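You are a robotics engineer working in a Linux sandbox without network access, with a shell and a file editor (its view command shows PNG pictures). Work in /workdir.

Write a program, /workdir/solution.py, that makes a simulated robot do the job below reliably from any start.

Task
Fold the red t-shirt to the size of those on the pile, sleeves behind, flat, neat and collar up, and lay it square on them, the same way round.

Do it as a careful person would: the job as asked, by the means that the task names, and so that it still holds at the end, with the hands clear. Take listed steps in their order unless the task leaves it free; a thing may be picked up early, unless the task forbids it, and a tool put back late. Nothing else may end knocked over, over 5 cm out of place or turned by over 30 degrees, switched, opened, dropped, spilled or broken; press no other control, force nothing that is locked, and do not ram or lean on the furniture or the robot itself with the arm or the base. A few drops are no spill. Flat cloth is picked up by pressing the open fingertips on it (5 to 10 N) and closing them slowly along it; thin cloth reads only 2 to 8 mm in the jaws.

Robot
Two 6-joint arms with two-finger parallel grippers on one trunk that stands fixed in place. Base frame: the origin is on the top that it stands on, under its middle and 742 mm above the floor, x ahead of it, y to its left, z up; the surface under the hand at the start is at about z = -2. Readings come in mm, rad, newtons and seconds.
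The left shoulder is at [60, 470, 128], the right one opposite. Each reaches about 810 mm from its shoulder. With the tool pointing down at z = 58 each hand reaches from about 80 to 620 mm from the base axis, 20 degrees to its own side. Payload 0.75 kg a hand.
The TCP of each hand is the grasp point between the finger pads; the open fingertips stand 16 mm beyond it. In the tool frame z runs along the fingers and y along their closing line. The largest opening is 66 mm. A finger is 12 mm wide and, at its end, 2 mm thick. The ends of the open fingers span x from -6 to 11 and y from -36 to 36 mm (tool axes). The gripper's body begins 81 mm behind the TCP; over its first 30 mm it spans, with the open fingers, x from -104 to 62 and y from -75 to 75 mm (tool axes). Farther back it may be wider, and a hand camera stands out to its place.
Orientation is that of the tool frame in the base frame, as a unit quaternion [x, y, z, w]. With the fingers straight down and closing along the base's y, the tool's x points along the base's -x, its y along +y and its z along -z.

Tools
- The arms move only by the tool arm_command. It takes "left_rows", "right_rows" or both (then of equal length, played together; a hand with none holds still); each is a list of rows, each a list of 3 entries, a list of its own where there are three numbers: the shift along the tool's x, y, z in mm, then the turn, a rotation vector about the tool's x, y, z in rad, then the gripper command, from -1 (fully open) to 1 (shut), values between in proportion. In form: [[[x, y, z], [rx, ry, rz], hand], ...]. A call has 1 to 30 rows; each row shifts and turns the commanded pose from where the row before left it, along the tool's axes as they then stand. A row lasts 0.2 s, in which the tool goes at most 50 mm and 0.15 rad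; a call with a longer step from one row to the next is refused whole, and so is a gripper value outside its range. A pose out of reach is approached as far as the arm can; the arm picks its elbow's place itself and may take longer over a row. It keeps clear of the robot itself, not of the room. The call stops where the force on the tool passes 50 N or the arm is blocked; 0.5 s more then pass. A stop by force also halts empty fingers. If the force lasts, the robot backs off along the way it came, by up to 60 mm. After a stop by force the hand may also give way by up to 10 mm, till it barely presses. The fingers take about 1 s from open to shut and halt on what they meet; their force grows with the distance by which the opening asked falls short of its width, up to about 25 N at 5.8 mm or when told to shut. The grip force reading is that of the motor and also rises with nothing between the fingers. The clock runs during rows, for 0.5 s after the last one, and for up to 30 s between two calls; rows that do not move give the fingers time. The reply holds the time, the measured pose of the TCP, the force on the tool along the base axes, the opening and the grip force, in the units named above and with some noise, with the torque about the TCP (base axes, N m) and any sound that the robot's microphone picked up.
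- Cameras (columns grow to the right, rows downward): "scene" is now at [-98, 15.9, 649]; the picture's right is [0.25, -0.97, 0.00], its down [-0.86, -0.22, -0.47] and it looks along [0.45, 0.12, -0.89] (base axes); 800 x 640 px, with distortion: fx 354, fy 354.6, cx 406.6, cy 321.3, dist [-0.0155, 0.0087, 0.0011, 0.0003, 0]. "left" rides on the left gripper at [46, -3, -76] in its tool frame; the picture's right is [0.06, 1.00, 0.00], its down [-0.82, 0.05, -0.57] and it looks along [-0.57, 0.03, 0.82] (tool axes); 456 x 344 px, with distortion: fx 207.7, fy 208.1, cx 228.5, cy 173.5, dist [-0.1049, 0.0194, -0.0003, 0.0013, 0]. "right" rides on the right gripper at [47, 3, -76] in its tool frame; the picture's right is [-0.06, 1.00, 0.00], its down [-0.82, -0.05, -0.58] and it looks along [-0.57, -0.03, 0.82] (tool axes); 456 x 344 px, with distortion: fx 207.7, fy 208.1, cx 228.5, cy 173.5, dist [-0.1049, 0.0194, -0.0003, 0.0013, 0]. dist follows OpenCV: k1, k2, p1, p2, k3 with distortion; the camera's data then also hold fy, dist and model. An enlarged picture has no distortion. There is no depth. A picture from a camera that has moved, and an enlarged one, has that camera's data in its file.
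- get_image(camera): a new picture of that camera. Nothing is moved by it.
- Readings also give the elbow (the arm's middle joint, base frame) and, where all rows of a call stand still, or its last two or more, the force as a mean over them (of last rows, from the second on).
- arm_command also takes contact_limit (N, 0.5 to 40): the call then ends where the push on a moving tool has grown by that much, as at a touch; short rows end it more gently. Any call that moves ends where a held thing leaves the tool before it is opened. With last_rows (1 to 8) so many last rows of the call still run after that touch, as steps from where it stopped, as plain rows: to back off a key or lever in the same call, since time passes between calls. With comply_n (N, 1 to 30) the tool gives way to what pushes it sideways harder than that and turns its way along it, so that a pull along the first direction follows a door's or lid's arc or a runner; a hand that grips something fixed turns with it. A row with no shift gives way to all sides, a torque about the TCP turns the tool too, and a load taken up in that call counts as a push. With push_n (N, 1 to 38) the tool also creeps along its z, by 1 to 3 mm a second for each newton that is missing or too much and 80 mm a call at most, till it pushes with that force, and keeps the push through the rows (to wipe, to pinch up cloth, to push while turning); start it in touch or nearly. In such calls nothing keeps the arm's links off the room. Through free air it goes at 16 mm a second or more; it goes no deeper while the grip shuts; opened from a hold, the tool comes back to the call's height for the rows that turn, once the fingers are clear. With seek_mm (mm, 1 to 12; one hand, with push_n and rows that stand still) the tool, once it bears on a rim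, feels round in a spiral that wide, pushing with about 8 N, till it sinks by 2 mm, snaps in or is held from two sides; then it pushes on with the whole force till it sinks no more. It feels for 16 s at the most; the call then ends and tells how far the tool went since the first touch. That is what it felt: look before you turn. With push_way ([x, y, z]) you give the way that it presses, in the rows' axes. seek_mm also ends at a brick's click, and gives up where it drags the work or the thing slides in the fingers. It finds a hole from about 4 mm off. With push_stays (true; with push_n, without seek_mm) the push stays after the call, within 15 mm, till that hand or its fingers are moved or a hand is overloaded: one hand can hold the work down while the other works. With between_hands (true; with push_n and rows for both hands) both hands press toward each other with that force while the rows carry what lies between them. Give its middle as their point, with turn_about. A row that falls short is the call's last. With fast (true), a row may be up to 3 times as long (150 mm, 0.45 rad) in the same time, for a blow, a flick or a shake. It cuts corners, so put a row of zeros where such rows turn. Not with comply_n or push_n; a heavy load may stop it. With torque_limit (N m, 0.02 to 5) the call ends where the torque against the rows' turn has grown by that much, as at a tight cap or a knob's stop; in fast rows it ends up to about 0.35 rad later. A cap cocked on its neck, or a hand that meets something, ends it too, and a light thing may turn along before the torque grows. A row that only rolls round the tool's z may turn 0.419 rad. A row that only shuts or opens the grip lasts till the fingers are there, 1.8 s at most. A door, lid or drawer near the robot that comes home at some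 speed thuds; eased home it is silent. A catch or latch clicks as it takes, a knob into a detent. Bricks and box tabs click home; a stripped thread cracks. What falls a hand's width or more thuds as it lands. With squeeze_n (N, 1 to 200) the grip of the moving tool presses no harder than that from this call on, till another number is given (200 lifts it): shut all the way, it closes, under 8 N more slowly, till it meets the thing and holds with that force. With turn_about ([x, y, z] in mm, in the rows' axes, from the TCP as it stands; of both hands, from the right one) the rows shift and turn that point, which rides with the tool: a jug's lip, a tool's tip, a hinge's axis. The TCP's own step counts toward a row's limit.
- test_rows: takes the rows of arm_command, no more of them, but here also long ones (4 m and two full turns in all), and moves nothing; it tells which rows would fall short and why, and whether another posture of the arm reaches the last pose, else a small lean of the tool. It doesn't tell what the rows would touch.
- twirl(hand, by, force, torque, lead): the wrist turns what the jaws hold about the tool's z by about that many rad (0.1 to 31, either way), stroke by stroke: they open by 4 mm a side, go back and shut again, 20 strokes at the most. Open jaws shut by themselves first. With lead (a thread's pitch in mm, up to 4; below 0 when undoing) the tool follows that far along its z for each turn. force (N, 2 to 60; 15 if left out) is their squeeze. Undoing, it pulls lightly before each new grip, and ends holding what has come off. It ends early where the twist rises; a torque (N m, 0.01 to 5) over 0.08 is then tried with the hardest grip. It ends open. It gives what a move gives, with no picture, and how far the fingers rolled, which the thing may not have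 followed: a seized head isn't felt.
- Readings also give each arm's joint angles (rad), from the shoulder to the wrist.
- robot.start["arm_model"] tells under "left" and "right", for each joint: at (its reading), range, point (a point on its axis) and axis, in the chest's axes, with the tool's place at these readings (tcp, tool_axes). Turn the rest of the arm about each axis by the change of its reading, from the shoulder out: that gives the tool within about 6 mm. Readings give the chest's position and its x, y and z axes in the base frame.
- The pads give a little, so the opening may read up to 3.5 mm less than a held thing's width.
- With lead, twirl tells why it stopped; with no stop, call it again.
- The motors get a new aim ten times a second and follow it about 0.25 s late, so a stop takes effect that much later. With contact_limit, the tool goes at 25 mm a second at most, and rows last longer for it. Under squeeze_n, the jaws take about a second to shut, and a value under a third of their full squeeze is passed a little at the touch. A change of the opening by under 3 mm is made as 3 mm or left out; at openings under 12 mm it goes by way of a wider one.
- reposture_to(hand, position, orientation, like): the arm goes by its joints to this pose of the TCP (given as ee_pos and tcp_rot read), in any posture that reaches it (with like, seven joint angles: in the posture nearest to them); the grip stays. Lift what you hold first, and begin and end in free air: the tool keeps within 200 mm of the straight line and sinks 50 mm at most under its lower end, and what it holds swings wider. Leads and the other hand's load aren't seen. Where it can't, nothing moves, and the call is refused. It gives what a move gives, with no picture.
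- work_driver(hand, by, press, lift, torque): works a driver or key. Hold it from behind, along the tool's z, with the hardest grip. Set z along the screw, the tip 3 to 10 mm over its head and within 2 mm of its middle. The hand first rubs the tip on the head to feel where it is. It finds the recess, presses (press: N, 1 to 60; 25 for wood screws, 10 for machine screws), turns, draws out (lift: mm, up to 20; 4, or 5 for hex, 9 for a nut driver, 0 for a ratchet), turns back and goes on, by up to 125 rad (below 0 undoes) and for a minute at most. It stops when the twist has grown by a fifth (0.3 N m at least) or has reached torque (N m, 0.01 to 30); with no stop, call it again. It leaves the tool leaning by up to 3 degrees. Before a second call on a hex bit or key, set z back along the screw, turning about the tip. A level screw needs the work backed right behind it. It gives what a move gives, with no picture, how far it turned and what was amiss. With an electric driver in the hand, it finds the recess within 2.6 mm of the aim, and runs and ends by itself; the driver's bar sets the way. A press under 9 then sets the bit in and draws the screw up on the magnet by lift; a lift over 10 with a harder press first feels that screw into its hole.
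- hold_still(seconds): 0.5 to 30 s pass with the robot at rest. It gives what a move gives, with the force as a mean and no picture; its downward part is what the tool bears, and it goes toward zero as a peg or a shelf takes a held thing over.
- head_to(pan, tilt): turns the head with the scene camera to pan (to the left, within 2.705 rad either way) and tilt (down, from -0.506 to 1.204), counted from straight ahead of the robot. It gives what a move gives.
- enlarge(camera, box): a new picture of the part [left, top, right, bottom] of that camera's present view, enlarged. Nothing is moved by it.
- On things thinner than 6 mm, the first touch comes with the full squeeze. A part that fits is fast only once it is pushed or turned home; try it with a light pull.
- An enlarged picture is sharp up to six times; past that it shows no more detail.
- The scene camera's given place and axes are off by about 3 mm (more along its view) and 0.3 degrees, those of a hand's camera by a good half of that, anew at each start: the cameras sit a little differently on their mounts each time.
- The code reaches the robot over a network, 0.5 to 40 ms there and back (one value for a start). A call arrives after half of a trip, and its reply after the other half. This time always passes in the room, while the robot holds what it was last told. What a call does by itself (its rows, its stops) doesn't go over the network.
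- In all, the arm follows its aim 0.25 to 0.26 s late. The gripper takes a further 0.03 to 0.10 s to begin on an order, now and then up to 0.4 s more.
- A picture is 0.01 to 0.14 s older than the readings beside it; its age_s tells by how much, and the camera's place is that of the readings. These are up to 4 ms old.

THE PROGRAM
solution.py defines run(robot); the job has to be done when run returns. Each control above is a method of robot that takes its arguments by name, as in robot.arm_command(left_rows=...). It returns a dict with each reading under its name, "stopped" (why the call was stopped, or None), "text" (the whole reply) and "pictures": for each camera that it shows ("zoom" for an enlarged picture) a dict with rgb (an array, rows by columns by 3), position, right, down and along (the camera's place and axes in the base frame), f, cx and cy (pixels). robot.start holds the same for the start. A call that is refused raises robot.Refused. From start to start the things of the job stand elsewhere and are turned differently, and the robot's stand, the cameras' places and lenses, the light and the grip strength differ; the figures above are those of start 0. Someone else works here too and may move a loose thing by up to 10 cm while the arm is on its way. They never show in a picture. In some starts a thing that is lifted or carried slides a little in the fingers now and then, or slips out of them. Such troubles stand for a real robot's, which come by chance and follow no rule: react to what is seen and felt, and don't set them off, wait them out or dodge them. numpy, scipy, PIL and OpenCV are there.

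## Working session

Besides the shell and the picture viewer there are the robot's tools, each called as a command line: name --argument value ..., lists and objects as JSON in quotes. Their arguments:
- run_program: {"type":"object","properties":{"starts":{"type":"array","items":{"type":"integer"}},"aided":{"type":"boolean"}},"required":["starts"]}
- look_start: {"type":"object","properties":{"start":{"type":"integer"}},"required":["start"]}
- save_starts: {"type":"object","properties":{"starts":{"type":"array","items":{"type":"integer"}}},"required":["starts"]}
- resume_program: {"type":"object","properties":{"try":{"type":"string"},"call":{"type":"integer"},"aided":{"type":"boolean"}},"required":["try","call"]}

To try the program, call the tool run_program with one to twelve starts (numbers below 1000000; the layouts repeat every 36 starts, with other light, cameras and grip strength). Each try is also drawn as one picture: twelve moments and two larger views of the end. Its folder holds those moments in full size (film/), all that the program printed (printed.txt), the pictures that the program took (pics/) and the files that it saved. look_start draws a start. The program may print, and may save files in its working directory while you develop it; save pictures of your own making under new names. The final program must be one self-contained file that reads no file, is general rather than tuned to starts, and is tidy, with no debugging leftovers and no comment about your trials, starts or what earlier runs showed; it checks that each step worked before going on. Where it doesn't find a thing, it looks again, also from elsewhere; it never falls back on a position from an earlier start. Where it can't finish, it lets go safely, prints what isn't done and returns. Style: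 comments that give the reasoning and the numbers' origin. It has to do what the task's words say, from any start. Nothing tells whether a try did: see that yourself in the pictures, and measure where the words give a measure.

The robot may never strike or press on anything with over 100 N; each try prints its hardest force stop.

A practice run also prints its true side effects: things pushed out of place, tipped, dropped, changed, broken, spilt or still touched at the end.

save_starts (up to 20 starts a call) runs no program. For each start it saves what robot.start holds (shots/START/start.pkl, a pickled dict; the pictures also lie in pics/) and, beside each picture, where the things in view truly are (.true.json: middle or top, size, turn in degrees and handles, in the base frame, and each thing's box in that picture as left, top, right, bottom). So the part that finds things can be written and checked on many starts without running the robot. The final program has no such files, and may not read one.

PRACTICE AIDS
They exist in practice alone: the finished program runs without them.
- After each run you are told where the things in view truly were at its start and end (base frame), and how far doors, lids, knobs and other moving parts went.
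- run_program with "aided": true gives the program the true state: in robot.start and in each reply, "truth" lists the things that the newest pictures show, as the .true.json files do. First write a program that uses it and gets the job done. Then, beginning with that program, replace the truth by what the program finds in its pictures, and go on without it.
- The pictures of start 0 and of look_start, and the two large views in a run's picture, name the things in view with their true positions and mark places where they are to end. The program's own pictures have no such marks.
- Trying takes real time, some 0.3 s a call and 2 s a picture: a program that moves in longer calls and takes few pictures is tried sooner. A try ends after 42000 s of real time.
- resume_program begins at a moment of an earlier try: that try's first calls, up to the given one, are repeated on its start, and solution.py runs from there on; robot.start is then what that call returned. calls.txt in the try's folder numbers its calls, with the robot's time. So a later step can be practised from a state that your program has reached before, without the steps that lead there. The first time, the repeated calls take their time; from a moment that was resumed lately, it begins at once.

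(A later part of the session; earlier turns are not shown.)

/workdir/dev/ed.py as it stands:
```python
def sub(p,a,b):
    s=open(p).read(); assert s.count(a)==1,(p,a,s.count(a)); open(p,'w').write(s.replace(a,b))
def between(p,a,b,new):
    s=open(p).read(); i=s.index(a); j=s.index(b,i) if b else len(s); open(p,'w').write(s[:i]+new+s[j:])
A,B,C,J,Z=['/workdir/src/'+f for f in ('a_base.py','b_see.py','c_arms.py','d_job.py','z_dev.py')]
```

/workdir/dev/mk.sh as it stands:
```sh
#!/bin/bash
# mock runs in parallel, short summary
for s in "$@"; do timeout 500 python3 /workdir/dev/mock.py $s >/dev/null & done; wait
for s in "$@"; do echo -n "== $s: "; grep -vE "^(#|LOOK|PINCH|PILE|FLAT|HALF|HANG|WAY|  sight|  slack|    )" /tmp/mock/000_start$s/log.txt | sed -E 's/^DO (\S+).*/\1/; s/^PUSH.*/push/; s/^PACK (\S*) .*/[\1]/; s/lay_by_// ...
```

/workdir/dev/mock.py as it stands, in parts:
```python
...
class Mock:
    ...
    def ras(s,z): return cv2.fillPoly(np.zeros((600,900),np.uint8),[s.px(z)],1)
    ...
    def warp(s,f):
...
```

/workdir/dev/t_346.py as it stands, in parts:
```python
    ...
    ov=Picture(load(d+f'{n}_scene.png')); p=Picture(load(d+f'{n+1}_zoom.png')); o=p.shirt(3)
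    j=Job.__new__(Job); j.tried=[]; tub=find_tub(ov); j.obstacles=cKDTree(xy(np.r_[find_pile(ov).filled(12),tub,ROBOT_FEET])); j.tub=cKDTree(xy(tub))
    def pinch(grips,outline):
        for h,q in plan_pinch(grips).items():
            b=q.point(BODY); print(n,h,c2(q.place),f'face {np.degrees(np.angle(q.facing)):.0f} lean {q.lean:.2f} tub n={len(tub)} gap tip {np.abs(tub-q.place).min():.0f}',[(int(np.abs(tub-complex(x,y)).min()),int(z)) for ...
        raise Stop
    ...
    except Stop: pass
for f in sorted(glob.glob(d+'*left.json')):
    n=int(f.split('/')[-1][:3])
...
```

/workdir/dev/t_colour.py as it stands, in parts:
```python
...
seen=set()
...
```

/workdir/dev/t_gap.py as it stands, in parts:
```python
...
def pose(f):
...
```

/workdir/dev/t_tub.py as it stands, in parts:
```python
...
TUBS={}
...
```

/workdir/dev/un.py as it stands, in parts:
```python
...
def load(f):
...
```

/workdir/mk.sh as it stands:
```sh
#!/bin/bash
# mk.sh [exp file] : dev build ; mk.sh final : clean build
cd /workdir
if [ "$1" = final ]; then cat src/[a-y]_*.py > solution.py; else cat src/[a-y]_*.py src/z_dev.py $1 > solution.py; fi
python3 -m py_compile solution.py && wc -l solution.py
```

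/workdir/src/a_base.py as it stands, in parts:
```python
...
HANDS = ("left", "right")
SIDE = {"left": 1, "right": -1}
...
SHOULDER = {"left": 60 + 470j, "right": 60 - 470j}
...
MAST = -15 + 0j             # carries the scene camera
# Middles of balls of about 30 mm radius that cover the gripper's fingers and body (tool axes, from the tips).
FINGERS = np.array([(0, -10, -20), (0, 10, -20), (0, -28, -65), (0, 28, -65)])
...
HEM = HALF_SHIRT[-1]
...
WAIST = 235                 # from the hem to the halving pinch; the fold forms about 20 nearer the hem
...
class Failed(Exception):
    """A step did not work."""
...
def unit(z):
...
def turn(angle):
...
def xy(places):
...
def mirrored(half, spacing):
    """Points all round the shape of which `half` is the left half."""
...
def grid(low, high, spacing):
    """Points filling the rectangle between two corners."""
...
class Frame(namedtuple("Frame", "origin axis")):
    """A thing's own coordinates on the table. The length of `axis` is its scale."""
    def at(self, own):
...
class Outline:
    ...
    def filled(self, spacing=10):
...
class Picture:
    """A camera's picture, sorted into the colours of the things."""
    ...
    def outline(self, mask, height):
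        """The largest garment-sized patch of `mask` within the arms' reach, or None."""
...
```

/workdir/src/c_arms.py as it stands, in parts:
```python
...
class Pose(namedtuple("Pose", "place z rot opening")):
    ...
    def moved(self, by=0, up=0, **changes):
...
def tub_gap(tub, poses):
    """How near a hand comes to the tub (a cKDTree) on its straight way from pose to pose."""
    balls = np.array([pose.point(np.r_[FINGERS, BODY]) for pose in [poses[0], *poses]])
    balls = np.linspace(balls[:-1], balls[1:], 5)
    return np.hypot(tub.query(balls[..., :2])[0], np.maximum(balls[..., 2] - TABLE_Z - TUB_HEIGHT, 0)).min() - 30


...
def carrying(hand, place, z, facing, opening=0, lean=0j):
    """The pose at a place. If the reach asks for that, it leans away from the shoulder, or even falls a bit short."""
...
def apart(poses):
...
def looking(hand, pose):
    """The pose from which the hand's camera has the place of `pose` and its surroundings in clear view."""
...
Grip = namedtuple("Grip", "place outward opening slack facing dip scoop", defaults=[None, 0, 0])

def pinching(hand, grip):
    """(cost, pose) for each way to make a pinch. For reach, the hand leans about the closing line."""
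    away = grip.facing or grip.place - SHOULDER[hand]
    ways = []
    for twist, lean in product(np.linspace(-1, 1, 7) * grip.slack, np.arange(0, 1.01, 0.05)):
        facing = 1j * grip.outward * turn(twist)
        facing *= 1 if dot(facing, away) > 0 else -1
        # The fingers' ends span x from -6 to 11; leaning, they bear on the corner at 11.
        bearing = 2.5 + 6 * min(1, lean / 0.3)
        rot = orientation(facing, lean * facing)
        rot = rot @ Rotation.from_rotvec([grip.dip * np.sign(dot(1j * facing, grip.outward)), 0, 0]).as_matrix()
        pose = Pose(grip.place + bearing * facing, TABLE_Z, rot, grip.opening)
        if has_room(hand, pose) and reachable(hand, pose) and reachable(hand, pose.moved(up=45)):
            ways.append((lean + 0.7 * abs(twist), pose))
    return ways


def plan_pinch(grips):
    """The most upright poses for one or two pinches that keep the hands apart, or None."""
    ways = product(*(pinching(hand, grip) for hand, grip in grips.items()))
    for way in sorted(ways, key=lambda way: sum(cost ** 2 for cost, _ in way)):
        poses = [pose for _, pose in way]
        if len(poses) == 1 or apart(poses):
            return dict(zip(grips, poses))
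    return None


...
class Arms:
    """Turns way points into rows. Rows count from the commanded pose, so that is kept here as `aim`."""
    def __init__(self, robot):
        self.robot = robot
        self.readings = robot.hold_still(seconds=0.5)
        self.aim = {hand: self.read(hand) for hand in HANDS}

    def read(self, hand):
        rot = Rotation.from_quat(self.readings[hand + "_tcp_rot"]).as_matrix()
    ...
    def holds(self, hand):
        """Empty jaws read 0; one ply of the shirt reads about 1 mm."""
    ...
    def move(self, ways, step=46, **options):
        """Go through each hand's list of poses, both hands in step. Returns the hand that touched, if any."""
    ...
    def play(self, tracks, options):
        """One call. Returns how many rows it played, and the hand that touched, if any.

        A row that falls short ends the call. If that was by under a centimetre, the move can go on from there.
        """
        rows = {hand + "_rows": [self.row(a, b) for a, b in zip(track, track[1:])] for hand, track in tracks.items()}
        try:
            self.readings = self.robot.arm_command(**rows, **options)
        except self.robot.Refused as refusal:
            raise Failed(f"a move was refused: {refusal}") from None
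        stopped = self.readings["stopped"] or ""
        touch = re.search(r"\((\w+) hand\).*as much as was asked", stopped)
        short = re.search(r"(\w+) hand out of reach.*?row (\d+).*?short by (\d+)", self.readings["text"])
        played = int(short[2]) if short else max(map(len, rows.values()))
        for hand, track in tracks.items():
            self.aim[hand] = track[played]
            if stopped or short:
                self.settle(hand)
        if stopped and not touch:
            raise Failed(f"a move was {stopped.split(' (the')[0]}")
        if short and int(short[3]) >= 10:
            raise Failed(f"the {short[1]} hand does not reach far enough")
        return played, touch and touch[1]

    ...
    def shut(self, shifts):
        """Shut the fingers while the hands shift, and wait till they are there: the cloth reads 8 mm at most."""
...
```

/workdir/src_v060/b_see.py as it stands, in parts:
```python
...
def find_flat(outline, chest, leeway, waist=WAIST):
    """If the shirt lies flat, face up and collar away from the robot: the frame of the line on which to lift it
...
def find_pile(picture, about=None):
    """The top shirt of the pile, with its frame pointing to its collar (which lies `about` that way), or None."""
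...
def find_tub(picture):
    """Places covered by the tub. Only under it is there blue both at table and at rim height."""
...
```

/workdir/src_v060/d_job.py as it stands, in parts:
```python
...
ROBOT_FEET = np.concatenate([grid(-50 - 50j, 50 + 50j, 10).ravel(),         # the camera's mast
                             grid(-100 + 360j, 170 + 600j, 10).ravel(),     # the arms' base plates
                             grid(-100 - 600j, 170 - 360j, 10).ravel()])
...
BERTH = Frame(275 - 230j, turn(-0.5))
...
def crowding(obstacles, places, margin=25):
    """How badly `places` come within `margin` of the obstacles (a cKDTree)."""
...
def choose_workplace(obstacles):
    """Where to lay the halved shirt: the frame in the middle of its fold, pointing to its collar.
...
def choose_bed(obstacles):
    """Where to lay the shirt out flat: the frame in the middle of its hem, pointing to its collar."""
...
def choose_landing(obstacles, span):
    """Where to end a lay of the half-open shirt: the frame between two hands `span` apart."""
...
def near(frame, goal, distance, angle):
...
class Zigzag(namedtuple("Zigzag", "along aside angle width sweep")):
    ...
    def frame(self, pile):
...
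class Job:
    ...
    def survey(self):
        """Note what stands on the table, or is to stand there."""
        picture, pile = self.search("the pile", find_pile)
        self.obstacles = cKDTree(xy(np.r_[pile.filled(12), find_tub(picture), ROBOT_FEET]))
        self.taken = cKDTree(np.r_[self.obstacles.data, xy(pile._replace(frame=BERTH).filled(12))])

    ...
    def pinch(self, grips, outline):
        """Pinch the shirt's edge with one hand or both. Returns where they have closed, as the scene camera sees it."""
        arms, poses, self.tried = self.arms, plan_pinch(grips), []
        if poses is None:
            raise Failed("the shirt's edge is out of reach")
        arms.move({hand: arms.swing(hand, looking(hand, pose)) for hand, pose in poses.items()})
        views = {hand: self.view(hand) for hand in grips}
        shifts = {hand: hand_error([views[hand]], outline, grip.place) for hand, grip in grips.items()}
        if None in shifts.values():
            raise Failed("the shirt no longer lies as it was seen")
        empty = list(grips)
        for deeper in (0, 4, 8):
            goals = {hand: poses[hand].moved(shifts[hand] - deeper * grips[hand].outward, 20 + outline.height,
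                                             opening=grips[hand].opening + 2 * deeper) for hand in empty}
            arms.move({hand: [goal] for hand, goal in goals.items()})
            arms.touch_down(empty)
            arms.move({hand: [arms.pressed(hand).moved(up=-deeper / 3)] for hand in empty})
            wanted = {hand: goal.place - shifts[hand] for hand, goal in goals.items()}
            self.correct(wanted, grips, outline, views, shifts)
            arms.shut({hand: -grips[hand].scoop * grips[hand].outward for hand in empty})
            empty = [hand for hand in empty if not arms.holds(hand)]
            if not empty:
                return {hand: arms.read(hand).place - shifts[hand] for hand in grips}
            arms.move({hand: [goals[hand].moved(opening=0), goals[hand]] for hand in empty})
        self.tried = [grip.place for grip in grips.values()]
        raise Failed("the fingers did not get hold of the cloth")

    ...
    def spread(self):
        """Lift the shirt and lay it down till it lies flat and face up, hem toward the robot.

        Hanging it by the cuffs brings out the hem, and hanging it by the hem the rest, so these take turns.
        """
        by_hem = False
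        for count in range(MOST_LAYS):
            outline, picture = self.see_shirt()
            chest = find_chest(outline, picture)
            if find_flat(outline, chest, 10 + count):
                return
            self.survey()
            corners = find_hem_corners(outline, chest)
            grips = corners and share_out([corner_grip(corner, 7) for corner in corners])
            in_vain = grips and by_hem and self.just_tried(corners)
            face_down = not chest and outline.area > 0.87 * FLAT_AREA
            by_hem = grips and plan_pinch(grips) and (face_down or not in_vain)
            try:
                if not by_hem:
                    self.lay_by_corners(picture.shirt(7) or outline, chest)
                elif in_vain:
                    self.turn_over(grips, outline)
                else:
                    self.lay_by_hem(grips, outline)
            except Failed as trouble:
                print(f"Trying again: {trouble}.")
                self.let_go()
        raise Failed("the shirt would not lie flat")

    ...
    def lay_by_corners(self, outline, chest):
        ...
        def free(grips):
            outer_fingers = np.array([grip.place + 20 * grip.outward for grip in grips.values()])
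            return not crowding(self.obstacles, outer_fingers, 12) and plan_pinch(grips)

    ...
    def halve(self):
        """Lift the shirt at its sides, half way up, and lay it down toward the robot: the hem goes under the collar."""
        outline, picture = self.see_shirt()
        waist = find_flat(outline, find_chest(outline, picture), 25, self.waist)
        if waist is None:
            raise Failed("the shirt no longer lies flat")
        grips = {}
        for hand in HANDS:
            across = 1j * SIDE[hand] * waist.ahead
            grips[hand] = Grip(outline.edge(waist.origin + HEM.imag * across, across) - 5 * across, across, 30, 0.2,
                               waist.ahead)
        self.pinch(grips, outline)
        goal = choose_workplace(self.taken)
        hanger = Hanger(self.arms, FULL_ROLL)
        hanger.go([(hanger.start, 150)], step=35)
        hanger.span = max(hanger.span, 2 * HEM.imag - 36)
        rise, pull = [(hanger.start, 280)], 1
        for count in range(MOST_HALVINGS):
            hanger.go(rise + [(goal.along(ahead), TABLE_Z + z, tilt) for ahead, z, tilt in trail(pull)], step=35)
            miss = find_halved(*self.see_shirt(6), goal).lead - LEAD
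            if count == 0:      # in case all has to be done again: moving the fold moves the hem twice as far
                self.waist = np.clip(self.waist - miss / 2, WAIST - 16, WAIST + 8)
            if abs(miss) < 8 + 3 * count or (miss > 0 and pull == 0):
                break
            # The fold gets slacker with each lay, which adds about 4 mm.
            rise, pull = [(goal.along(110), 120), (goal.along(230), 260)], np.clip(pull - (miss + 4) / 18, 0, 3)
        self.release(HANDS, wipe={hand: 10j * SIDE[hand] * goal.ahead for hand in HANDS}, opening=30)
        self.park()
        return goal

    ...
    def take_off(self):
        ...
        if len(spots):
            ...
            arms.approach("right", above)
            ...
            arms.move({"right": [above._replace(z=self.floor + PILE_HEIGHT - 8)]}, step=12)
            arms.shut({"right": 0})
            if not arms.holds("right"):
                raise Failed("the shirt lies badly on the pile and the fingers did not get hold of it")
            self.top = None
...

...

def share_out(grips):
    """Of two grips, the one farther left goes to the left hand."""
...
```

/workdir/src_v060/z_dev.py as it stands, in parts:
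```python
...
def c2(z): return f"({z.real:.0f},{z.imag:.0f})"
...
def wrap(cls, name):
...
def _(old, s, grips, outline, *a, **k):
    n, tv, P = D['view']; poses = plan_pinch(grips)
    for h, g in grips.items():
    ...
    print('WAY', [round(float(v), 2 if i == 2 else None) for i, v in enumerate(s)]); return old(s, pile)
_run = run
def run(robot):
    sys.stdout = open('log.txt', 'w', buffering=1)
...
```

```bash
cd /workdir && ls dev exp | head -150 && cat dev/un.sh && cat dev/un.py && wc -l dev/mock*.py
```

```text
dev:
__pycache__
collect.py
db
dbl.py
ed.py
ends.py
halfs.sh
hang.py
hv.py
last.sh
late.py
lay.pkl
lg.sh
lib.py
mk.sh
mock.py
mockall.sh
mont.py
pic.py
place.py
res.sh
stat_pinch.py
sum.sh
t_346.py
t_col.py
t_col2.py
t_col3.py
t_colour.py
t_f.py
t_final.py
t_flat.py
t_g.py
t_gap.py
t_h.py
t_half.py
t_hc.py
t_heap.py
t_hem.py
t_hv.py
t_hv2.py
t_judge.py
t_k.py
t_lay.py
t_lean.py
t_left.py
t_lem.py
t_map.py
t_pack.py
t_pile.py
t_place.py
t_plan.py
t_prof.py
t_push.py
t_quad.py
t_s.py
t_slide.py
t_state.py
t_tub.py
t_tub2.py
t_wall.py
un.py
un.sh
way.sh

exp:
common.py
e1.py
e10.py
e11.py
e12.py
e13.py
e14.py
e15.py
e16.py
e2.py
e3.py
e4.py
e5.py
e6.py
e7.py
e8.py
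e9.py
map.py
cd /workdir; python3 dev/un.py runs/$1_start* > /tmp/un$1.txt
grep -v " pile " /tmp/un$1.txt | awk '/free/{if(!p)print; else l=$0; p=1; next} {if(p&&l)print l; p=0; l=""; print} END{print l}' | uniq -f1
python3 dev/mont.py 6 300 $(for d in runs/$1_start*; do ls /tmp/un/${d##*start}_*free.png | tail -1; done)
"""un.py RUNDIR... : measure an unaided run from its saved pictures; top views go to /tmp/un/<start>_<n>.png"""
import glob,json,sys,os
exec(''.join(open(f).read() for f in sorted(glob.glob('/workdir/src/[a-y]_*.py'))))
from PIL import Image
os.makedirs('/tmp/un',exist_ok=True)
def load(f):
    d=json.load(open(f[:-4]+'.json')); d['rgb']=np.array(Image.open(f).convert('RGB')); return d
def c2(z): return f"({z.real:.0f},{z.imag:.0f})"
def top(p,raw,F,lo,hi,h,s=1):
    G=F.at(grid(lo,hi,s))[::-1,::-1]; px=p.pixels(xyz(G,TABLE_Z+h)).astype(np.float32); return cv2.remap(raw['rgb'],px[...,0],px[...,1],1).copy()
def walk(d):
    """yields (kind, picture number, raw, picture, result)"""
    pile=topbox=None
    for f in sorted(glob.glob(d+'/pics/*zoom*.png'),key=lambda f:int(os.path.basename(f).split('_')[0])):
        n=int(os.path.basename(f).split('_')[0]); raw=load(f); p=Picture(raw); h,w=p.red.shape; mid=(slice(h//3,2*h//3),slice(w//3,2*w//3))
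        if p.green[mid].mean()>.3 and p.red[mid].mean()<.2:
            q=find_pile(p)
            if q is None: continue
            pile=find_pile(p,BERTH.axis) if abs(q.frame.origin-BERTH.origin)<45 else q; topbox=None; npile=n; yield 'pile',n,raw,p,pile; continue
        o=p.shirt(PACKET_HEIGHT)
        if o is None: continue
        if topbox and o.area<60000 and abs(o.points.mean()-topbox.frame.origin)<260 and o.points.mean().imag<-100:
            pl=o.filled(4); lem=pl[p.sample(p.yellow,pl,PACKET_HEIGHT)]; b=fit_box(o,unit(pl.mean()-lem.mean()) if len(lem) else topbox.frame.axis); pile=pile._replace(frame=b.frame.carry(topbox.frame.relative(pile.frame)))
        if pile and abs(o.points.mean()-pile.frame.origin)<80:
            held=n-npile<=11
            k=judge_packet(o,p,pile,list(pile.frame.at(np.array([-105+80j,105+80j]))) if held else ()); topbox=None if held else k.box
            yield 'held' if held else 'free',n,raw,p,(pile,k)
        else:
            topbox=None; o=p.shirt(6)
            if 60000<o.area<105000 and abs(o.points.mean()-WORKPLACE.at(95))<60:
                try: yield 'half',n,raw,p,find_halved(o,p,WORKPLACE); continue
                except Failed: pass
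            yield 'open',n,raw,p,p.shirt(3)
if __name__=='__main__':
  for d in sys.argv[1:]:
    s=d.split('start')[-1]; print('==',s); os.system(f'rm -f /tmp/un/{s}_*'); last=None
    for kind,n,raw,p,r in walk(d):
        if kind=='pile':
            if not last or abs(last.frame.origin-r.frame.origin)>6: print(n,'pile',c2(r.frame.origin),f'{np.degrees(np.angle(r.frame.axis)):.0f} {r.length:.0f}x{r.width:.0f}')
            last=r; continue
        if kind in('held','free'):
            pile,k=r; print(n,kind,f'{k.box.length:.0f}x{k.box.width:.0f} col {k.aside:.0f}',k.overhangs.round().astype(int).tolist(),' '.join(f'{a}{v*100:.0f}' for a,v in zip('LWEABJSKMCV',k.faults.values()) if v>.55))
            im=top(p,raw,pile.frame,-150-130j,149+129j,PACKET_HEIGHT); cv2.rectangle(im,(int(130-pile.width/2),int(150-pile.length/2)),(int(130+pile.width/2),int(150+pile.length/2)),(0,200,0),1)
        elif kind=='half':
            print(n,'half',c2(r.collar),f'lead {r.lead:.0f}'); im=top(p,raw,r.frame,-130-260j,370+260j,6,1.7)
        else: im=top(p,raw,Frame(330+100j,1),-330-330j,330+330j,3,2.2)
        Image.fromarray(im).save(f'/tmp/un/{s}_{n:03d}{kind}.png')
100 dev/mock.py
```

```bash
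cd /workdir && cat dev/mock.py | cut -c1-260 && cat exp/common.py | head -20 && head -5 runs/060_start346/calls.txt | cut -c1-300
```

```text
"""kinematic mock: python3 dev/mock.py START..  (runs solution.py in /tmp/mock/000_startN)"""
import sys,os,json,glob,pickle,numpy as np,cv2
sys.path.insert(0,'/workdir/dev')
from scipy.spatial.transform import Rotation as Rot
import lib
AC=np.linspace(-.92,.92,30)
class Mock:
    class Refused(Exception): pass
    def __init__(s,n,G):
        s.G=G; s.start=pickle.load(open(f'/workdir/shots/{n%36}/start.pkl','rb')); s.t=0; s.tw={}
        s.p={h:np.array(s.start[h+'_ee_pos'],float) for h in lib.SH}; s.R={h:Rot.from_quat(s.start[h+'_tcp_rot']).as_matrix() for h in lib.SH}; s.g={h:-1 for h in lib.SH}
        pic=G['Picture'](s.start['pictures']['scene']); s.pile=G['find_pile'](pic); s.tub=G['find_tub'](pic); s.m=s.ras(pic.shirt(5).points); s.head=(0,1); s.k=0; s.src={}; s.top=0; s.onpile=False; s.lem=None; s.touching=None
    def px(s,z): z=np.asarray(z); return np.round(np.c_[(z.imag+900)/2,(z.real+300)/2]).astype(np.int32)
    def ras(s,z): return cv2.fillPoly(np.zeros((600,900),np.uint8),[s.px(z)],1)
    def tip(s,h): return s.p[h]+16*s.R[h][:,2]
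    def meas(s,h): return s.p[h]+[0,0,max(0,-2-s.tip(h)[2])]
    def rep(s,stopped=None,**k):
        r=dict(stopped=stopped,text='',time=s.t,pictures={})
        for h in lib.SH: r.update({h+'_ee_pos':s.meas(h),h+'_tcp_rot':Rot.from_matrix(s.R[h]).as_quat(),h+'_contact_force':[0,0,0],h+'_opening':round(max(2.,33*(1-s.g[h])),1),h+'_grip_force':0})
        r.update(k); return r
    def held(s):
        P=[s.tip(h) for h in lib.SH]; mid=complex(*np.mean(P,0)[:2])
        if min(s.g.values())==1 and s.top>330 and P[0][2]>300: s.m*=0
        if min(s.g.values())==1 and s.top>330 and P[0][2]<70 and abs(mid-s.pile.frame.origin)<130:
            t=s.top; s.released(list(lib.SH)); s.top=t
            if os.environ.get('BAD'): s.m=s.warp(lambda Z:Z+float(os.environ['BAD'])*np.exp(1j*np.random.rand()*6.28))[0]
    def hold_still(s,seconds): s.t+=seconds; return s.rep()
    def head_to(s,pan,tilt): s.head=(pan,tilt); s.t+=1; return s.rep()
    def warp(s,f):
        Z=np.add.outer(np.arange(600)*2-300,1j*(np.arange(900)*2-900)); q=f(Z); return cv2.remap(s.m,((q.imag+900)/2).astype(np.float32),((q.real+300)/2).astype(np.float32),0),Z
    def released(s,hs):
        G=s.G; P={h:complex(*s.tip(h)[:2]) for h in hs}; mid=np.mean(list(P.values()))
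        if s.top>440 and len(hs)==2 and (P['left']-P['right']).imag>0:
            ax=-1j*G['unit'](P['left']-P['right']); s.k+=1
            if mid.real>300: sh=G['mirrored'](np.array([10+230j,-40+230j,-80+157j,-300+157j]),5); s.lem=None
            else: sh=420-G['mirrored'](np.r_[9,G['HALF_SHIRT']],3); s.lem=(mid+255*ax,ax)
            s.m=s.ras(mid+ax*sh)
        elif s.top>330 and len(hs)==2 and abs(P['left']-P['right'])>250:
            ax=-1j*G['unit'](P['left']-P['right']); s.m=s.ras(mid+ax*np.array([-5+157j,200+157j,200-157j,-5-157j])); s.lem=None
        elif s.top>330 and len(hs)==2:
            ax=G['unit'](P['left']-P['right']); ax*=np.sign(ax.real); sd=np.sign(G['dot'](mid-s.high,1j*ax))
            s.m=s.ras(mid+ax*(np.array([-108+90j,108+90j,108-90j,-108-90j])-85j*sd)); s.onpile=abs(mid-s.pile.frame.origin)<120; s.lem=(mid+ax*(-55-85j*sd),ax)
        elif s.top>240 and len(hs)==2:
            ax=-1j*G['unit'](P['left']-P['right']); s.m=s.ras(mid+ax*G['mirrored'](np.array([-8+157j,40+157j,30+198j,110+243j,165+157j,212+157j,212+65j,218+51j]),4)); s.lem=(mid+50*ax,ax)
        elif s.top>440: s.m=s.ras(mid+np.array([10+150j,-300+100j,-300-100j,10-150j])); s.lem=None; s.onpile=False
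        s.top=0
    def arm_command(s,contact_limit=None,**k):
        hs=[h for h in lib.SH if h+'_rows' in k]; N=len(k[hs[0]+'_rows']); assert 1<=N<=30 and all(len(k[h+'_rows'])==N for h in hs); s.t+=.5
        for i in range(N):
            s.t+=.2; rel=[]; stop=None
            for h in hs:
                d,rv,g=k[h+'_rows'][i]; f=3 if k.get('fast') else 1; assert np.linalg.norm(d)<=50*f and np.linalg.norm(rv)<=.15*f and -1<=g<=1,(d,rv,g)
                old=s.tip(h); s.p[h]=s.p[h]+s.R[h]@d; s.R[h]=s.R[h]@Rot.from_rotvec(rv).as_matrix(); t=s.tip(h)
                if g==1 and s.g[h]<1: s.src[h]=complex(*t[:2]); s.t+=1
                if g<1 and s.g[h]==1: rel.append(h); s.t+=.5
                if g==1: s.top=max(s.top,t[2])
                if g==1 and t[2]>150: s.high=np.mean([complex(*s.tip(q)[:2]) for q in lib.SH])
                s.g[h]=g; q=lib.ik(h,s.p[h],s.R[h])
                qq=s.G['joints'](h,s.G['Pose'](complex(*t[:2]),t[2],s.R[h],0))
                if abs(qq[3]-s.tw.get(h,0))>2 and abs(qq[4])>.05: print('MOCK flip',h,t.round(),qq.round(2))
                s.tw[h]=qq[3]
                if t[2]<120 and not s.G['has_room'](h,s.G['Pose'](complex(*t[:2]),t[2],s.R[h],0)): print('MOCK no room',h,t.round())
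                if q is None or qq[4]>2.2 or abs(qq[5])>3.05 or qq[1]>1.42: print('MOCK unreachable',h,t.round(),q)
                o=s.pile.frame.own(complex(*t[:2]))
                if t[2]<12 and abs(o.real)<s.pile.length/2-11.5 and abs(o.imag)<s.pile.width/2-11.5:
                    hf=s.G['Frame'](complex(*t[:2]),s.G['Pose'](0,0,s.R[h],0).facing)
                    if s.touching:
                        f0=s.touching; F=s.pile.frame; s.pile=s.pile._replace(frame=s.G['Frame'](hf.at(f0.own(F.origin)),F.axis*hf.axis/f0.axis))
                        if s.onpile: s.m=s.warp(lambda Z:f0.at(hf.own(Z)))[0]; s.lem=(hf.at(f0.own(s.lem[0])),s.lem[1]*hf.axis/f0.axis)
                    s.touching=hf
                elif h=='right': s.touching=None
                if contact_limit and t[2]<(42 if s.onpile and abs(o)<80 else -4) and not stop: stop=f"stopped in row {i+1} ({h} hand): the force on the tool changed by as much as was asked; x"
            B=[s.tip(h)+s.G['BODY']@s.R[h].T for h in lib.SH]; gap=np.linalg.norm(B[0][:,None]-B[1],axis=2).min()
            if gap<75: print('MOCK hands near',gap.round())
            if rel: s.released(rel)
            if stop:
                for h in hs: s.p[h]=s.meas(h)
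                return s.rep(stop)
        return s.rep()
    def cam(s,c):
        if s.top<440: s.held()
        if c=='scene':
            p,t=s.head; al=np.array([np.cos(p)*np.cos(t),np.sin(p)*np.cos(t),-np.sin(t)]); r=np.array([np.sin(p),-np.cos(p),0])
            return dict(position=np.array([-98.,10,649]),right=r,down=np.cross(al,r),along=al,f=354.,cx=400.,cy=320.),(800,640)
        R=s.R[c]; return dict(position=s.meas(c)+R@[46,0,-76],right=R@[0,1,0],down=R@[-.82,0,-.572],along=R@[-.572,0,.82],f=208.,cx=228.,cy=172.),(456,344)
    def render(s,c,size):
        u,v=np.meshgrid(np.arange(size[0]),np.arange(size[1])); d=((u-c['cx'])/c['f'])[...,None]*c['right']+((v-c['cy'])/c['f'])[...,None]*c['down']+c['along']
        im=np.zeros(d.shape,np.uint8)+np.uint8([200,195,180]); F=s.pile.frame; k=complex(s.pile.length,s.pile.width)/2
        tub=cv2.fillConvexPoly(np.zeros((600,900),np.uint8),cv2.convexHull(s.px(s.tub)),1); tub=cv2.erode(tub,np.ones((21,21)))
        for m,z,col in((tub,-4,(80,140,200)),(tub,66,(80,140,200)),(s.ras(F.at(np.array([k,k.conjugate(),-k,-k.conjugate()]))),22,(90,140,85)),(s.ras(F.at(np.array([50+40j,62+40j,62-40j,50-40j]))),32,(60,100,55)),(s.m,52 if s.onpile else 0,(190,70,50)))+(tuple
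            P=c['position']+d*((z-c['position'][2])/np.minimum(d[...,2:],-1e-3)); im[cv2.remap(m,((P[...,1]+900)/2).astype(np.float32),((P[...,0]+300)/2).astype(np.float32),0)>0]=col
        return dict(c,rgb=im)
    def get_image(s,camera): return s.rep(pictures={camera:s.render(*s.cam(camera))})
    def enlarge(s,camera,box):
        c,size=s.cam(camera); z=min(size[0]/(box[2]-box[0]),size[1]/(box[3]-box[1]))
        c.update(f=c['f']*z,cx=(c['cx']-(box[0]+box[2])/2)*z+400,cy=(c['cy']-(box[1]+box[3])/2)*z+320); return s.rep(pictures={'zoom':s.render(c,(800,640))})
out=sys.stdout
for n in map(int,sys.argv[1:]):
    d=f'/tmp/mock/000_start{n}'; os.system(f'rm -rf {d}; mkdir -p {d}'); os.chdir(d); G={}; exec(compile(open('/workdir/solution.py').read(),'solution.py','exec'),G)
    m=Mock(n,G); G['run'](m); sys.stdout.flush(); sys.stdout=out; print(n,'sim time',round(m.t),flush=True)
def snap(s, name, cam='scene'):
    s.picture(cam); im = Image.fromarray(D['raw']['rgb'])
    (im.crop((170, 20, 620, 416)) if cam == 'scene' else im).save(name + '.png')
def hang_log(s, hanger, name='g0'):
    snap(s, name); l, r = hanger.places()
    print('HANG', f'span {hanger.span:.0f}/{abs(l-r):.0f}', [f'{c2(hanger.start.own(s.arms.read(h).place))}{s.arms.read(h).z:.0f} o{s.arms.read(h).opening}' for h in HANDS], own_truth(hanger.start))
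def rel_log(s, tag='rel'):
    D['tag'] = tag; judge_packet(*s.see_shirt(PACKET_HEIGHT), s.pile); D['tag'] = ''
@wrap(Job, 'pinch')
def _(old, s, grips, outline):
    r = old(s, grips, outline)
    if any(g.dip for g in grips.values()):
        for h in grips: snap(s, 'k' + h[0], h)
    return r
def resumed_hang(robot, l0=.61, ax=-48):
    """Job and hanger for a moment at which the halved shirt hangs"""
    s = Job(robot)
    for h in HANDS: s.arms.aim[h] = s.arms.aim[h]._replace(opening=0)
    hg = Tenter(s.arms, FULL_ROLL); u = turn(np.radians(ax))
    hg.start = Frame(hg.start.at(170), 1j * u)
1 1.0 s hold_still
2 5.2 s arm_command
3 6.4 s head_to
4 6.4 s get_image
5 6.5 s enlarge
```

```bash
cd /workdir && cat > /tmp/e1.py <<'EOF'
exec(open('dev/ed.py').read())
sub(C,'''def pinching(hand, grip):
    """(cost, pose) for each way to make a pinch. For reach, the hand leans about the closing line."""''',
'''def pinching(hand, grip, tub):
    """(cost, pose) for each way to make a pinch. For reach, the hand leans about the closing line.
    Where it can, it keeps 20 mm from the tub, for the error of its readings."""''')
sub(C,'''            ways.append((lean + 0.7 * abs(twist), pose))
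''','''            gap = tub_gap(tub, [looking(hand, pose), pose.moved(up=20), pose])
            if gap > 0:
                ways.append((lean + 0.7 * abs(twist) + max(20 - gap, 0) / 50, pose))
''')
sub(C,'''def plan_pinch(grips):''','''def plan_pinch(grips, tub):''')
sub(C,'''pinching(hand, grip) for hand''','''pinching(hand, grip, tub) for hand''')
sub(C,'''        self.aim = {hand: self.read(hand) for hand in HANDS}
''','''        self.aim = {hand: self.read(hand) for hand in HANDS}
        self.tub = cKDTree(np.zeros((0, 2)))    # the one tall thing on the table, once it has been seen
''')
sub(J,'''        self.obstacles = cKDTree(xy(np.r_[pile.filled(12), find_tub(picture), ROBOT_FEET]))
''','''        tub = find_tub(picture)
        self.arms.tub = cKDTree(xy(tub))
        self.obstacles = cKDTree(xy(np.r_[pile.filled(12), tub, ROBOT_FEET]))
''')
sub(J,'''        arms, poses, self.tried = self.arms, plan_pinch(grips), []
''','''        arms, poses = self.arms, plan_pinch(grips, self.arms.tub)
        self.tried = [grip.place for grip in grips.values()]
''')
sub(J,'''            if not empty:
                return {hand''','''            if not empty:
                self.tried = []
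                return {hand''')
sub(J,'''        self.tried = [grip.place for grip in grips.values()]
        raise Failed("the fingers did not get hold of the cloth")''','''        raise Failed("the fingers did not get hold of the cloth")''')
sub(J,'''grips and plan_pinch(grips) and''','''grips and plan_pinch(grips, self.arms.tub) and''')
sub(J,'''12) and plan_pinch(grips)''','''12) and plan_pinch(grips, self.arms.tub)''')
sub(J,'''            arms.shut({"right": 0})
            if not arms.holds("right"):''','''            arms.shut({"right": 0})
            arms.move({"right": [above._replace(opening=0)]}, step=25)
            if not arms.holds("right"):''')
sub(Z,'poses = plan_pinch(grips)','poses = plan_pinch(grips, s.arms.tub)')
sub(Z,'''_run = run
''','''@wrap(Arms, 'play')
def _(old, s, tracks, options):
    for h, t in tracks.items():
        g = tub_gap(s.tub, t)
        if g < 25: print('GAP', h, f'{g:.0f}', '/'.join([x.name for x in traceback.extract_stack()[:-1] if x.name not in ('move', 'play', 'g', 'w', '_', 'go')][-2:]))
    return old(s, tracks, options)
_run = run
''')
EOF
python3 /tmp/e1.py && ./mk.sh "exp/common.py" && ls shots | sort -n | head -50 | tr '\n' ' ' && nproc && time N=60 bash dev/mk.sh 20 33 22 30 31 26
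```

```text
1779 solution.py
0 1 2 3 4 5 6 7 8 9 10 11 12 13 14 15 16 17 18 19 20 21 22 23 24 25 26 27 28 29 30 31 32 33 34 35 200 201 202 203 204 205 206 207 208 209 210 211 212 213 2
== 20: corners drag corners drag corners drag corners drag corners drag corners drag corners drag corners drag corners drag corners drag Attempt 1 failed: the shirt would not lie flat. take_off corners drag corners drag corners drag corners drag corners drag corners drag corners drag corners drag corners drag corners drag Attempt 2 failed: the shirt would not lie flat. take_off corners drag corners drag corners drag corners drag corners drag corners drag corners drag corners drag 
== 33: corners GAP left 22 corners/lay GAP left 22 corners/release hem push halve GAP left 24 halve/pinch GAP left 11 pinch/touch_down GAP left 19 halve/pinch GAP left 19 pinch/shut GAP left 19 attempt/halve GAP left 17 attempt/halve GAP left 18 attempt/halve GAP left 13 halve/release [] pat [free] return_pile push [free] The red t-shirt lies folded on the pile. 
== 22: push corners drag corners drag corners drag corners drag corners drag corners drag corners drag corners drag corners drag corners drag Attempt 1 failed: the shirt would not lie flat. take_off corners drag corners drag corners drag corners drag corners drag corners drag corners drag corners drag corners drag corners drag Attempt 2 failed: the shirt would not lie flat. take_off corners drag corners drag corners drag corners drag corners drag corners drag corners drag corners 
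== 30: corners GAP left 21 corners/lay GAP left 21 corners/release hem push halve GAP left 10 attempt/halve GAP left 0 halve/release [] pat [free] return_pile push [free] The red t-shirt lies folded on the pile. 
== 31: corners hem push halve [] pat [free] return_pile push [free] The red t-shirt lies folded on the pile. 
== 26: push corners hem halve [] pat [free] return_pile push [free] The red t-shirt lies folded on the pile. 
real	2m41.439s
user	4m36.098s
sys	0m9.690s
```

```bash
cd /workdir && cat > dev/t_bed.py <<'EOF'
exec(open('/workdir/dev/t_tub.py').read().split("if __name__=='__main__':\n  print")[0])
out=[]
for d in sorted(glob.glob('runs/05[3489]_start*')+glob.glob('runs/06*_start*')+glob.glob('runs/04[56]*_start*')):
    s=int(d.split('start')[-1]); fs=sorted(glob.glob(d+'/pics/*scene.png'),key=lambda f:int(f.split('/')[-1].split('_')[0]))
    p=Picture(load(fs[1])); T=find_tub(p); pile=find_pile(p)
    if pile is None or not len(T): print(s,'none'); continue
    tub=cKDTree(xy(T)); taken=cKDTree(xy(np.r_[pile._replace(frame=BERTH).filled(12),T,ROBOT_FEET])); bed=choose_bed(taken); b=TUBS[s%36]; true=cKDTree(xy(b.filled()))
    r=[]
    for off in (0,12,24):
        g={'left':Grip(bed.at(WAIST+1j*(152+off)),1j*bed.ahead,30,.2,bed.ahead)}; q=plan_pinch(g,tub)
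        if q: q=q['left']; w=[looking('left',q),q.moved(up=20),q]; r.append((int(tub_gap(tub,w)),int(tub_gap(true,w))))
        else: r.append(None)
    wp=choose_workplace(taken)
    out.append((r[0][0] if r[0] else -99,s,s%36,c2(bed.origin),round(np.angle(bed.axis),1),r,c2(wp.origin),round(np.angle(wp.axis),1),c2(b.frame.at(complex(-b.length,-b.width)/2)),c2(b.frame.at(complex(b.length,-b.width)/2))))
for o in sorted(out)[:16]: print(*o)
EOF
time python3 dev/t_bed.py
```

```text
Traceback (most recent call last):
  File "/workdir/dev/t_bed.py", line 7, in <module>
    tub=cKDTree(xy(T)); taken=cKDTree(xy(np.r_[pile._replace(frame=BERTH).filled(12),T,ROBOT_FEET])); bed=choose_bed(taken); b=TUBS[s%36]; true=cKDTree(xy(b.filled()))
                                                                                                                               ~~~~^^^^^^
KeyError: 24

real	0m2.564s
user	0m2.555s
sys	0m0.109s
```

```bash
cd /workdir && sed -i 's/if pile is None or not len(T): print(s,.none.); continue/if pile is None or not len(T) or s%36 not in TUBS: print(s,"skip",len(T)); continue/' dev/t_bed.py && time python3 dev/t_bed.py
```

```text
24 skip 972
5 skip 1074
103 skip 1604
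106 skip 721
112 skip 731
113 skip 1108
312 skip 1072
319 skip 1604
322 skip 737
328 skip 705
329 skip 1225
348 skip 848
12 105 33 (150,120) -0.2 [(12, 16), (0, 4), (0, -5)] (215,190) -0.9 (412,297) (681,268)
20 321 33 (150,110) -0.2 [(20, 26), (9, 14), (1, 8)] (215,190) -0.9 (412,297) (681,268)
25 344 20 (150,120) -0.2 [(25, 30), (13, 18), (1, 7)] (215,180) -0.8 (358,327) (620,262)
29 308 20 (150,110) -0.2 [(29, 39), (18, 28), (7, 16)] (205,180) -0.8 (358,327) (620,262)
36 318 30 (140,120) -0.1 [(36, 47), (24, 39), (12, 27)] (225,200) -0.8 (389,358) (657,325)
39 102 30 (140,120) -0.1 [(39, 47), (28, 39), (16, 27)] (225,200) -0.8 (389,358) (657,325)
42 115 7 (140,120) -0.1 [(42, 54), (32, 44), (20, 35)] (215,190) -0.8 (315,374) (584,345)
50 7 7 (140,120) -0.1 [(50, 54), (41, 44), (30, 35)] (225,190) -0.8 (315,374) (584,345)
50 13 13 (140,120) -0.1 [(50, 64), (41, 54), (30, 45)] (225,200) -0.8 (322,386) (591,357)
50 107 35 (140,120) -0.1 [(50, 61), (41, 51), (30, 42)] (225,200) -0.8 (283,382) (552,363)
50 121 13 (140,120) -0.1 [(50, 64), (41, 54), (30, 45)] (225,200) -0.8 (322,386) (591,357)
50 307 19 (140,120) -0.1 [(50, 59), (41, 49), (30, 40)] (225,200) -0.8 (314,382) (582,349)
50 331 7 (140,120) -0.1 [(50, 54), (41, 44), (30, 35)] (225,200) -0.8 (315,374) (584,345)
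51 323 35 (140,120) -0.1 [(51, 61), (42, 51), (32, 42)] (225,200) -0.8 (283,382) (552,363)
53 11 11 (140,120) -0.1 [(53, 72), (44, 61), (35, 52)] (225,200) -0.8 (365,393) (631,346)
53 337 13 (140,120) -0.1 [(53, 64), (44, 54), (35, 45)] (225,200) -0.8 (322,386) (591,357)
real	0m23.552s
user	0m23.386s
sys	0m0.272s
```

```bash
cd /workdir && cat > dev/t_land.py <<'EOF'
exec(open('/workdir/dev/t_tub.py').read().split("if __name__=='__main__':\n  print")[0])
out=[]; seen=set()
for d in sorted(glob.glob('runs/05[3489]_start*')+glob.glob('runs/06*_start*')+glob.glob('runs/04[56]*_start*')):
    s=int(d.split('start')[-1]); fs=sorted(glob.glob(d+'/pics/*scene.png'),key=lambda f:int(f.split('/')[-1].split('_')[0]))
    if s%36 in seen: continue
    seen.add(s%36)
    p=Picture(load(fs[1])); T=find_tub(p); pile=find_pile(p)
    tub=cKDTree(xy(T)); r=[]
    for P in (pile,pile._replace(frame=BERTH)):
      obst=cKDTree(xy(np.r_[P.filled(12),T,ROBOT_FEET]))
      for span in (200,300,400,470,520):
        e=choose_landing(obst,span); pl=e.at(.5j*span); aw=unit(pl-SHOULDER['left'])
        r.append(int(min(tub_gap(tub,[carrying('left',pl-70*e.axis,74,aw*turn(a)),carrying('left',pl,10,aw*turn(a))]) for a in (-1.35,0,1.35))))
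    out.append((min(r),s,s%36,r))
for o in sorted(out)[:14]: print(*o)
EOF
time python3 dev/t_land.py
```

```text
-29 308 20 [15, 15, 15, 20, 8, 15, 9, -2, -29, -27]
-19 9 9 [118, 55, 14, 0, -19, 128, 83, 50, 26, 12]
-13 10 10 [110, 68, 15, 9, -13, 110, 68, 32, 17, 12]
-9 315 27 [71, 32, 22, 27, 6, 71, 32, 16, 0, -9]
-7 310 22 [59, 22, 10, 3, -3, 59, 22, 10, -7, -2]
-6 105 33 [24, 14, 14, 9, 18, 24, 19, -2, -6, 0]
-2 2 2 [102, 62, 15, 20, 15, 102, 62, 15, 14, -2]
-2 102 30 [54, 22, 22, 17, 12, 54, 12, 8, 3, -2]
-2 107 35 [79, 32, 22, 17, 22, 79, 32, 19, 2, -2]
-1 7 7 [71, 22, 22, 13, -1, 71, 22, 9, 2, 0]
0 11 11 [65, 19, 19, 15, 10, 65, 19, 12, 2, 0]
0 13 13 [71, 22, 22, 17, 20, 71, 22, 9, 2, 0]
0 28 28 [94, 55, 20, 24, 24, 94, 55, 20, 7, 0]
0 307 19 [71, 22, 22, 13, 8, 71, 22, 9, 2, 0]
real	0m36.177s
user	0m36.187s
sys	0m0.108s
```

```bash
cd /workdir && cat > /tmp/e2.py <<'EOF'
exec(open('dev/ed.py').read())
between(J,'def choose_landing','# ------------------------------------------------------------------ sliding','''def choose_landing(obstacles, span):
    """Where to end a lay of the half-open shirt: the frame between two hands `span` apart.

    The cloth may brush what stands near. The hands, which lean back toward their shoulders there, may not.
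    """
    shape = mirrored(np.array([35 + 1j * (span / 2 + 45), -50 + 1j * (span / 2 + 45), -130 + 180j, -320 + 165j]), 10)
    left = 0.5j * span + np.array([0, -35 + 15j])
    hands = np.r_[left, np.conj(left)]

    def cost(frame):
        return (30 * crowding(obstacles, frame.at(shape), 30) + 6000 * crowding(obstacles, frame.at(hands), 55)
                + abs(frame.origin.real - 520) + 0.3 * abs(frame.origin.imag - 120) + 150 * abs(np.angle(frame.axis)))

    return min((Frame(origin, turn(angle)) for origin in grid(440 - 40j, 530 + 200j, 10).ravel()
                for angle in np.arange(-0.3, 0.31, 0.1)), key=cost)


''')
EOF
python3 /tmp/e2.py && python3 - <<'EOF'
s=open('/workdir/dev/t_land.py').read()
s=s.replace("tub=cKDTree(xy(T)); r=[]","tub=cKDTree(xy(T)); r=[]; E=[]").replace("        r.append(int(min","        if span in(400,470): E.append(c2(e.origin)+f'{np.angle(e.axis):.1f}')\n        r.append(int(min").replace("s%36,r))","s%36,r,*E))")
open('/workdir/dev/t_land.py','w').write(s)
EOF
time python3 dev/t_land.py
```

```text
-9 315 27 [71, 32, 22, 27, 6, 71, 32, 16, 7, -9] (520,80)0.0 (520,40)0.0 (520,80)-0.1 (520,60)0.0
-6 105 33 [24, 14, 14, 9, 7, 24, 19, 2, -6, 0] (520,10)0.0 (520,-20)0.0 (530,20)0.0 (440,170)0.3
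-1 9 9 [118, 55, 14, 0, -1, 128, 83, 50, 26, 12] (530,160)0.1 (520,160)0.3 (520,120)0.0 (520,110)0.0
0 305 17 [94, 56, 22, 17, 22, 94, 56, 22, 13, 0] (520,110)0.0 (520,80)0.0 (520,110)0.0 (530,80)-0.1
1 11 11 [65, 19, 19, 15, 10, 65, 19, 12, 3, 1] (520,70)0.0 (520,40)0.0 (520,70)-0.1 (530,40)-0.1
2 10 10 [110, 68, 15, 9, 2, 110, 68, 32, 17, 12] (520,140)0.1 (520,130)0.3 (520,120)0.0 (520,100)0.0
2 308 20 [15, 15, 15, 20, 8, 15, 9, 2, 6, 15] (520,0)0.0 (520,-40)0.0 (530,10)0.0 (510,-30)-0.1
3 103 31 [25, 25, 25, 10, 6, 22, 12, 3, 5, 28] (520,-20)0.0 (520,-40)0.0 (440,120)0.0 (440,130)0.0
3 310 22 [59, 22, 10, 3, 5, 59, 22, 10, 6, 7] (520,60)-0.2 (530,30)-0.3 (520,60)-0.2 (530,30)-0.1
4 28 28 [94, 55, 20, 24, 24, 94, 55, 20, 4, 8] (520,110)0.0 (520,70)0.0 (520,110)0.0 (530,80)-0.1
5 2 2 [102, 62, 15, 20, 15, 102, 62, 15, 5, 7] (520,120)0.0 (520,80)0.0 (520,120)0.0 (520,90)-0.1
5 104 32 [95, 59, 22, 27, 22, 95, 59, 22, 13, 5] (520,120)0.0 (520,80)0.0 (520,120)0.0 (520,90)-0.1
5 307 19 [71, 22, 22, 13, 17, 71, 22, 19, 5, 7] (520,70)0.0 (520,40)-0.1 (520,70)-0.1 (530,50)0.0
6 5 5 [54, 22, 22, 17, 19, 54, 12, 11, 6, 9] (520,50)0.0 (520,20)0.0 (460,120)0.0 (480,140)0.1
real	0m48.345s
user	0m48.285s
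sys	0m0.140s
```

```bash
cd /workdir && cat > /tmp/e3.py <<'EOF'
exec(open('dev/ed.py').read())
sub(C,'TUB_HEIGHT, 0)).min() - 30','TUB_HEIGHT, 0)).min() - 25')
sub(A,'balls of about 30 mm radius that cover the gripper\'s fingers and body (tool axes, from the tips).','balls of 25 to 30 mm radius that cover the gripper\'s fingers and body (tool axes, from the tips).')
sub(C,'''        rows = {hand + "_rows": [self.row''','''        # The tub is drawn about 10 mm too large. A hand that is at it already may leave.
        if any(tub_gap(self.tub, track) < min(tub_gap(self.tub, track[:1]), 0) - 10 for track in tracks.values()):
            raise Failed("the tub is in the way")
        rows = {hand + "_rows": [self.row''')
sub(J,'''            if find_flat(outline, chest, 10 + count):
                return
            self.survey()
''','''            self.survey()
            waist = find_flat(outline, chest, 10 + count, self.waist)
            if waist and plan_pinch(waist_grips(outline, waist), self.arms.tub):
                return
''')
sub(J,'''        grips = {}
        for hand in HANDS:
            across = 1j * SIDE[hand] * waist.ahead
            grips[hand] = Grip(outline.edge(waist.origin + HEM.imag * across, across) - 5 * across, across, 30, 0.2,
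                               waist.ahead)
        self.pinch(grips, outline)
''','''        self.pinch(waist_grips(outline, waist), outline)
''')
sub(J,'''def share_out(grips):''','''def waist_grips(outline, waist):
    grips = {}
    for hand in HANDS:
        across = 1j * SIDE[hand] * waist.ahead
        edge = outline.edge(waist.origin + HEM.imag * across, across)
        grips[hand] = Grip(edge - 5 * across, across, 30, 0.2, waist.ahead)
    return grips


def share_out(grips):''')
sub(Z,'if g < 25','if g < 15')
EOF
python3 /tmp/e3.py && python3 - <<'EOF'
s=open('/workdir/dev/mock.py').read()
a="        elif s.top>440: s.m=s.ras("
assert s.count(a)==1
s=s.replace(a,"        elif len(hs)==1 and s.top<60: s.m=s.warp(lambda Z:Z-(mid-s.src[hs[0]]))[0]\n"+a)
open('/workdir/dev/mock.py','w').write(s)
s=open('/workdir/dev/t_346.py').read()
s=s.replace("j.tub=cKDTree(xy(tub))","j.arms=Arms.__new__(Arms); j.arms.tub=cKDTree(xy(tub))").replace("plan_pinch(grips)","plan_pinch(grips,j.arms.tub)").replace(",[(int(np.abs(tub-complex(x,y)).min()),int(z)) for x,y,z in b] if h=='left' else ''",",int(tub_gap(j.arms.tub,[looking(h,q),q.moved(up=20),q]))")
s=s[:s.index("for f in sorted(glob.glob(d+'*left")]
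open('/workdir/dev/t_346.py','w').write(s)
EOF
time python3 dev/t_346.py; ./mk.sh "exp/common.py" && time N=60 bash dev/mk.sh 20 33 22 30
```

```text
276 left (316,312) face 3 lean 0.00 tub n=797 gap tip 95 49 look (281,311) 121
276 right (518,22) face 56 lean 0.45 tub n=797 gap tip 321 293 look (468,-52) 108
306 left (569,271) face -51 lean 0.40 tub n=797 gap tip 69 0 look (516,336) 111
306 right (519,-119) face 69 lean 0.00 tub n=797 gap tip 461 364 look (506,-152) 121
315 left (569,271) face -50 lean 0.40 tub n=787 gap tip 70 6 look (515,336) 111
315 right (519,-119) face 69 lean 0.00 tub n=787 gap tip 463 365 look (506,-152) 121
335 left (351,213) face -104 lean 0.00 tub n=793 gap tip 125 75 look (360,246) 121
344 left (351,212) face -104 lean 0.00 tub n=840 gap tip 104 57 look (360,246) 121
378 left (362,209) face -116 lean 0.00 tub n=861 gap tip 61 21 look (378,240) 121
393 left (256,231) face -129 lean 0.00 tub n=844 gap tip 152 104 look (278,258) 121
393 right (475,-101) face 37 lean 0.00 tub n=844 gap tip 331 264 look (447,-122) 121
416 left (300,202) face -123 lean 0.00 tub n=792 gap tip 120 74 look (319,231) 121
416 right (517,-178) face 17 lean 0.10 tub n=792 gap tip 418 352 look (472,-192) 120
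442 left (344,328) face -114 lean 0.00 tub n=772 gap tip 61 15 look (358,360) 121
442 right (484,-69) face 27 lean 0.05 tub n=772 gap tip 309 247 look (448,-88) 120
1792 solution.py
== 20: corners drag corners hem push halve GAP left -5 attempt/halve GAP left -14 halve/release MOCK no room right [75. 87.  6.] MOCK no room right [75. 87. 33.] MOCK no room right [75. 87. 59.] MOCK no room right [75. 87. 86.] [] pat [free] return_pile push [free] The red t-shirt lies folded on the pile. 
== 33: corners hem push halve [] pat [free] return_pile push [free] The red t-shirt lies folded on the pile. 
== 22: push corners drag corners hem halve [] MOCK no room left [ 211. -127.   54.] MOCK no room left [ 204. -125.   54.] MOCK no room left [ 204. -125.   70.] MOCK no room left [ 204. -125.   86.] MOCK no room left [ 204. -125.  103.] pat [free] return_pile push [free] The red t-shirt lies folded on the pile. 
== 30: corners hem push halve GAP left 15 attempt/halve GAP left 5 halve/release [] pat [free] return_pile push [free] The red t-shirt lies folded on the pile. 
real	0m3.762s
user	0m4.794s
sys	0m0.076s

real	0m32.094s
user	0m59.060s
sys	0m2.369s
```

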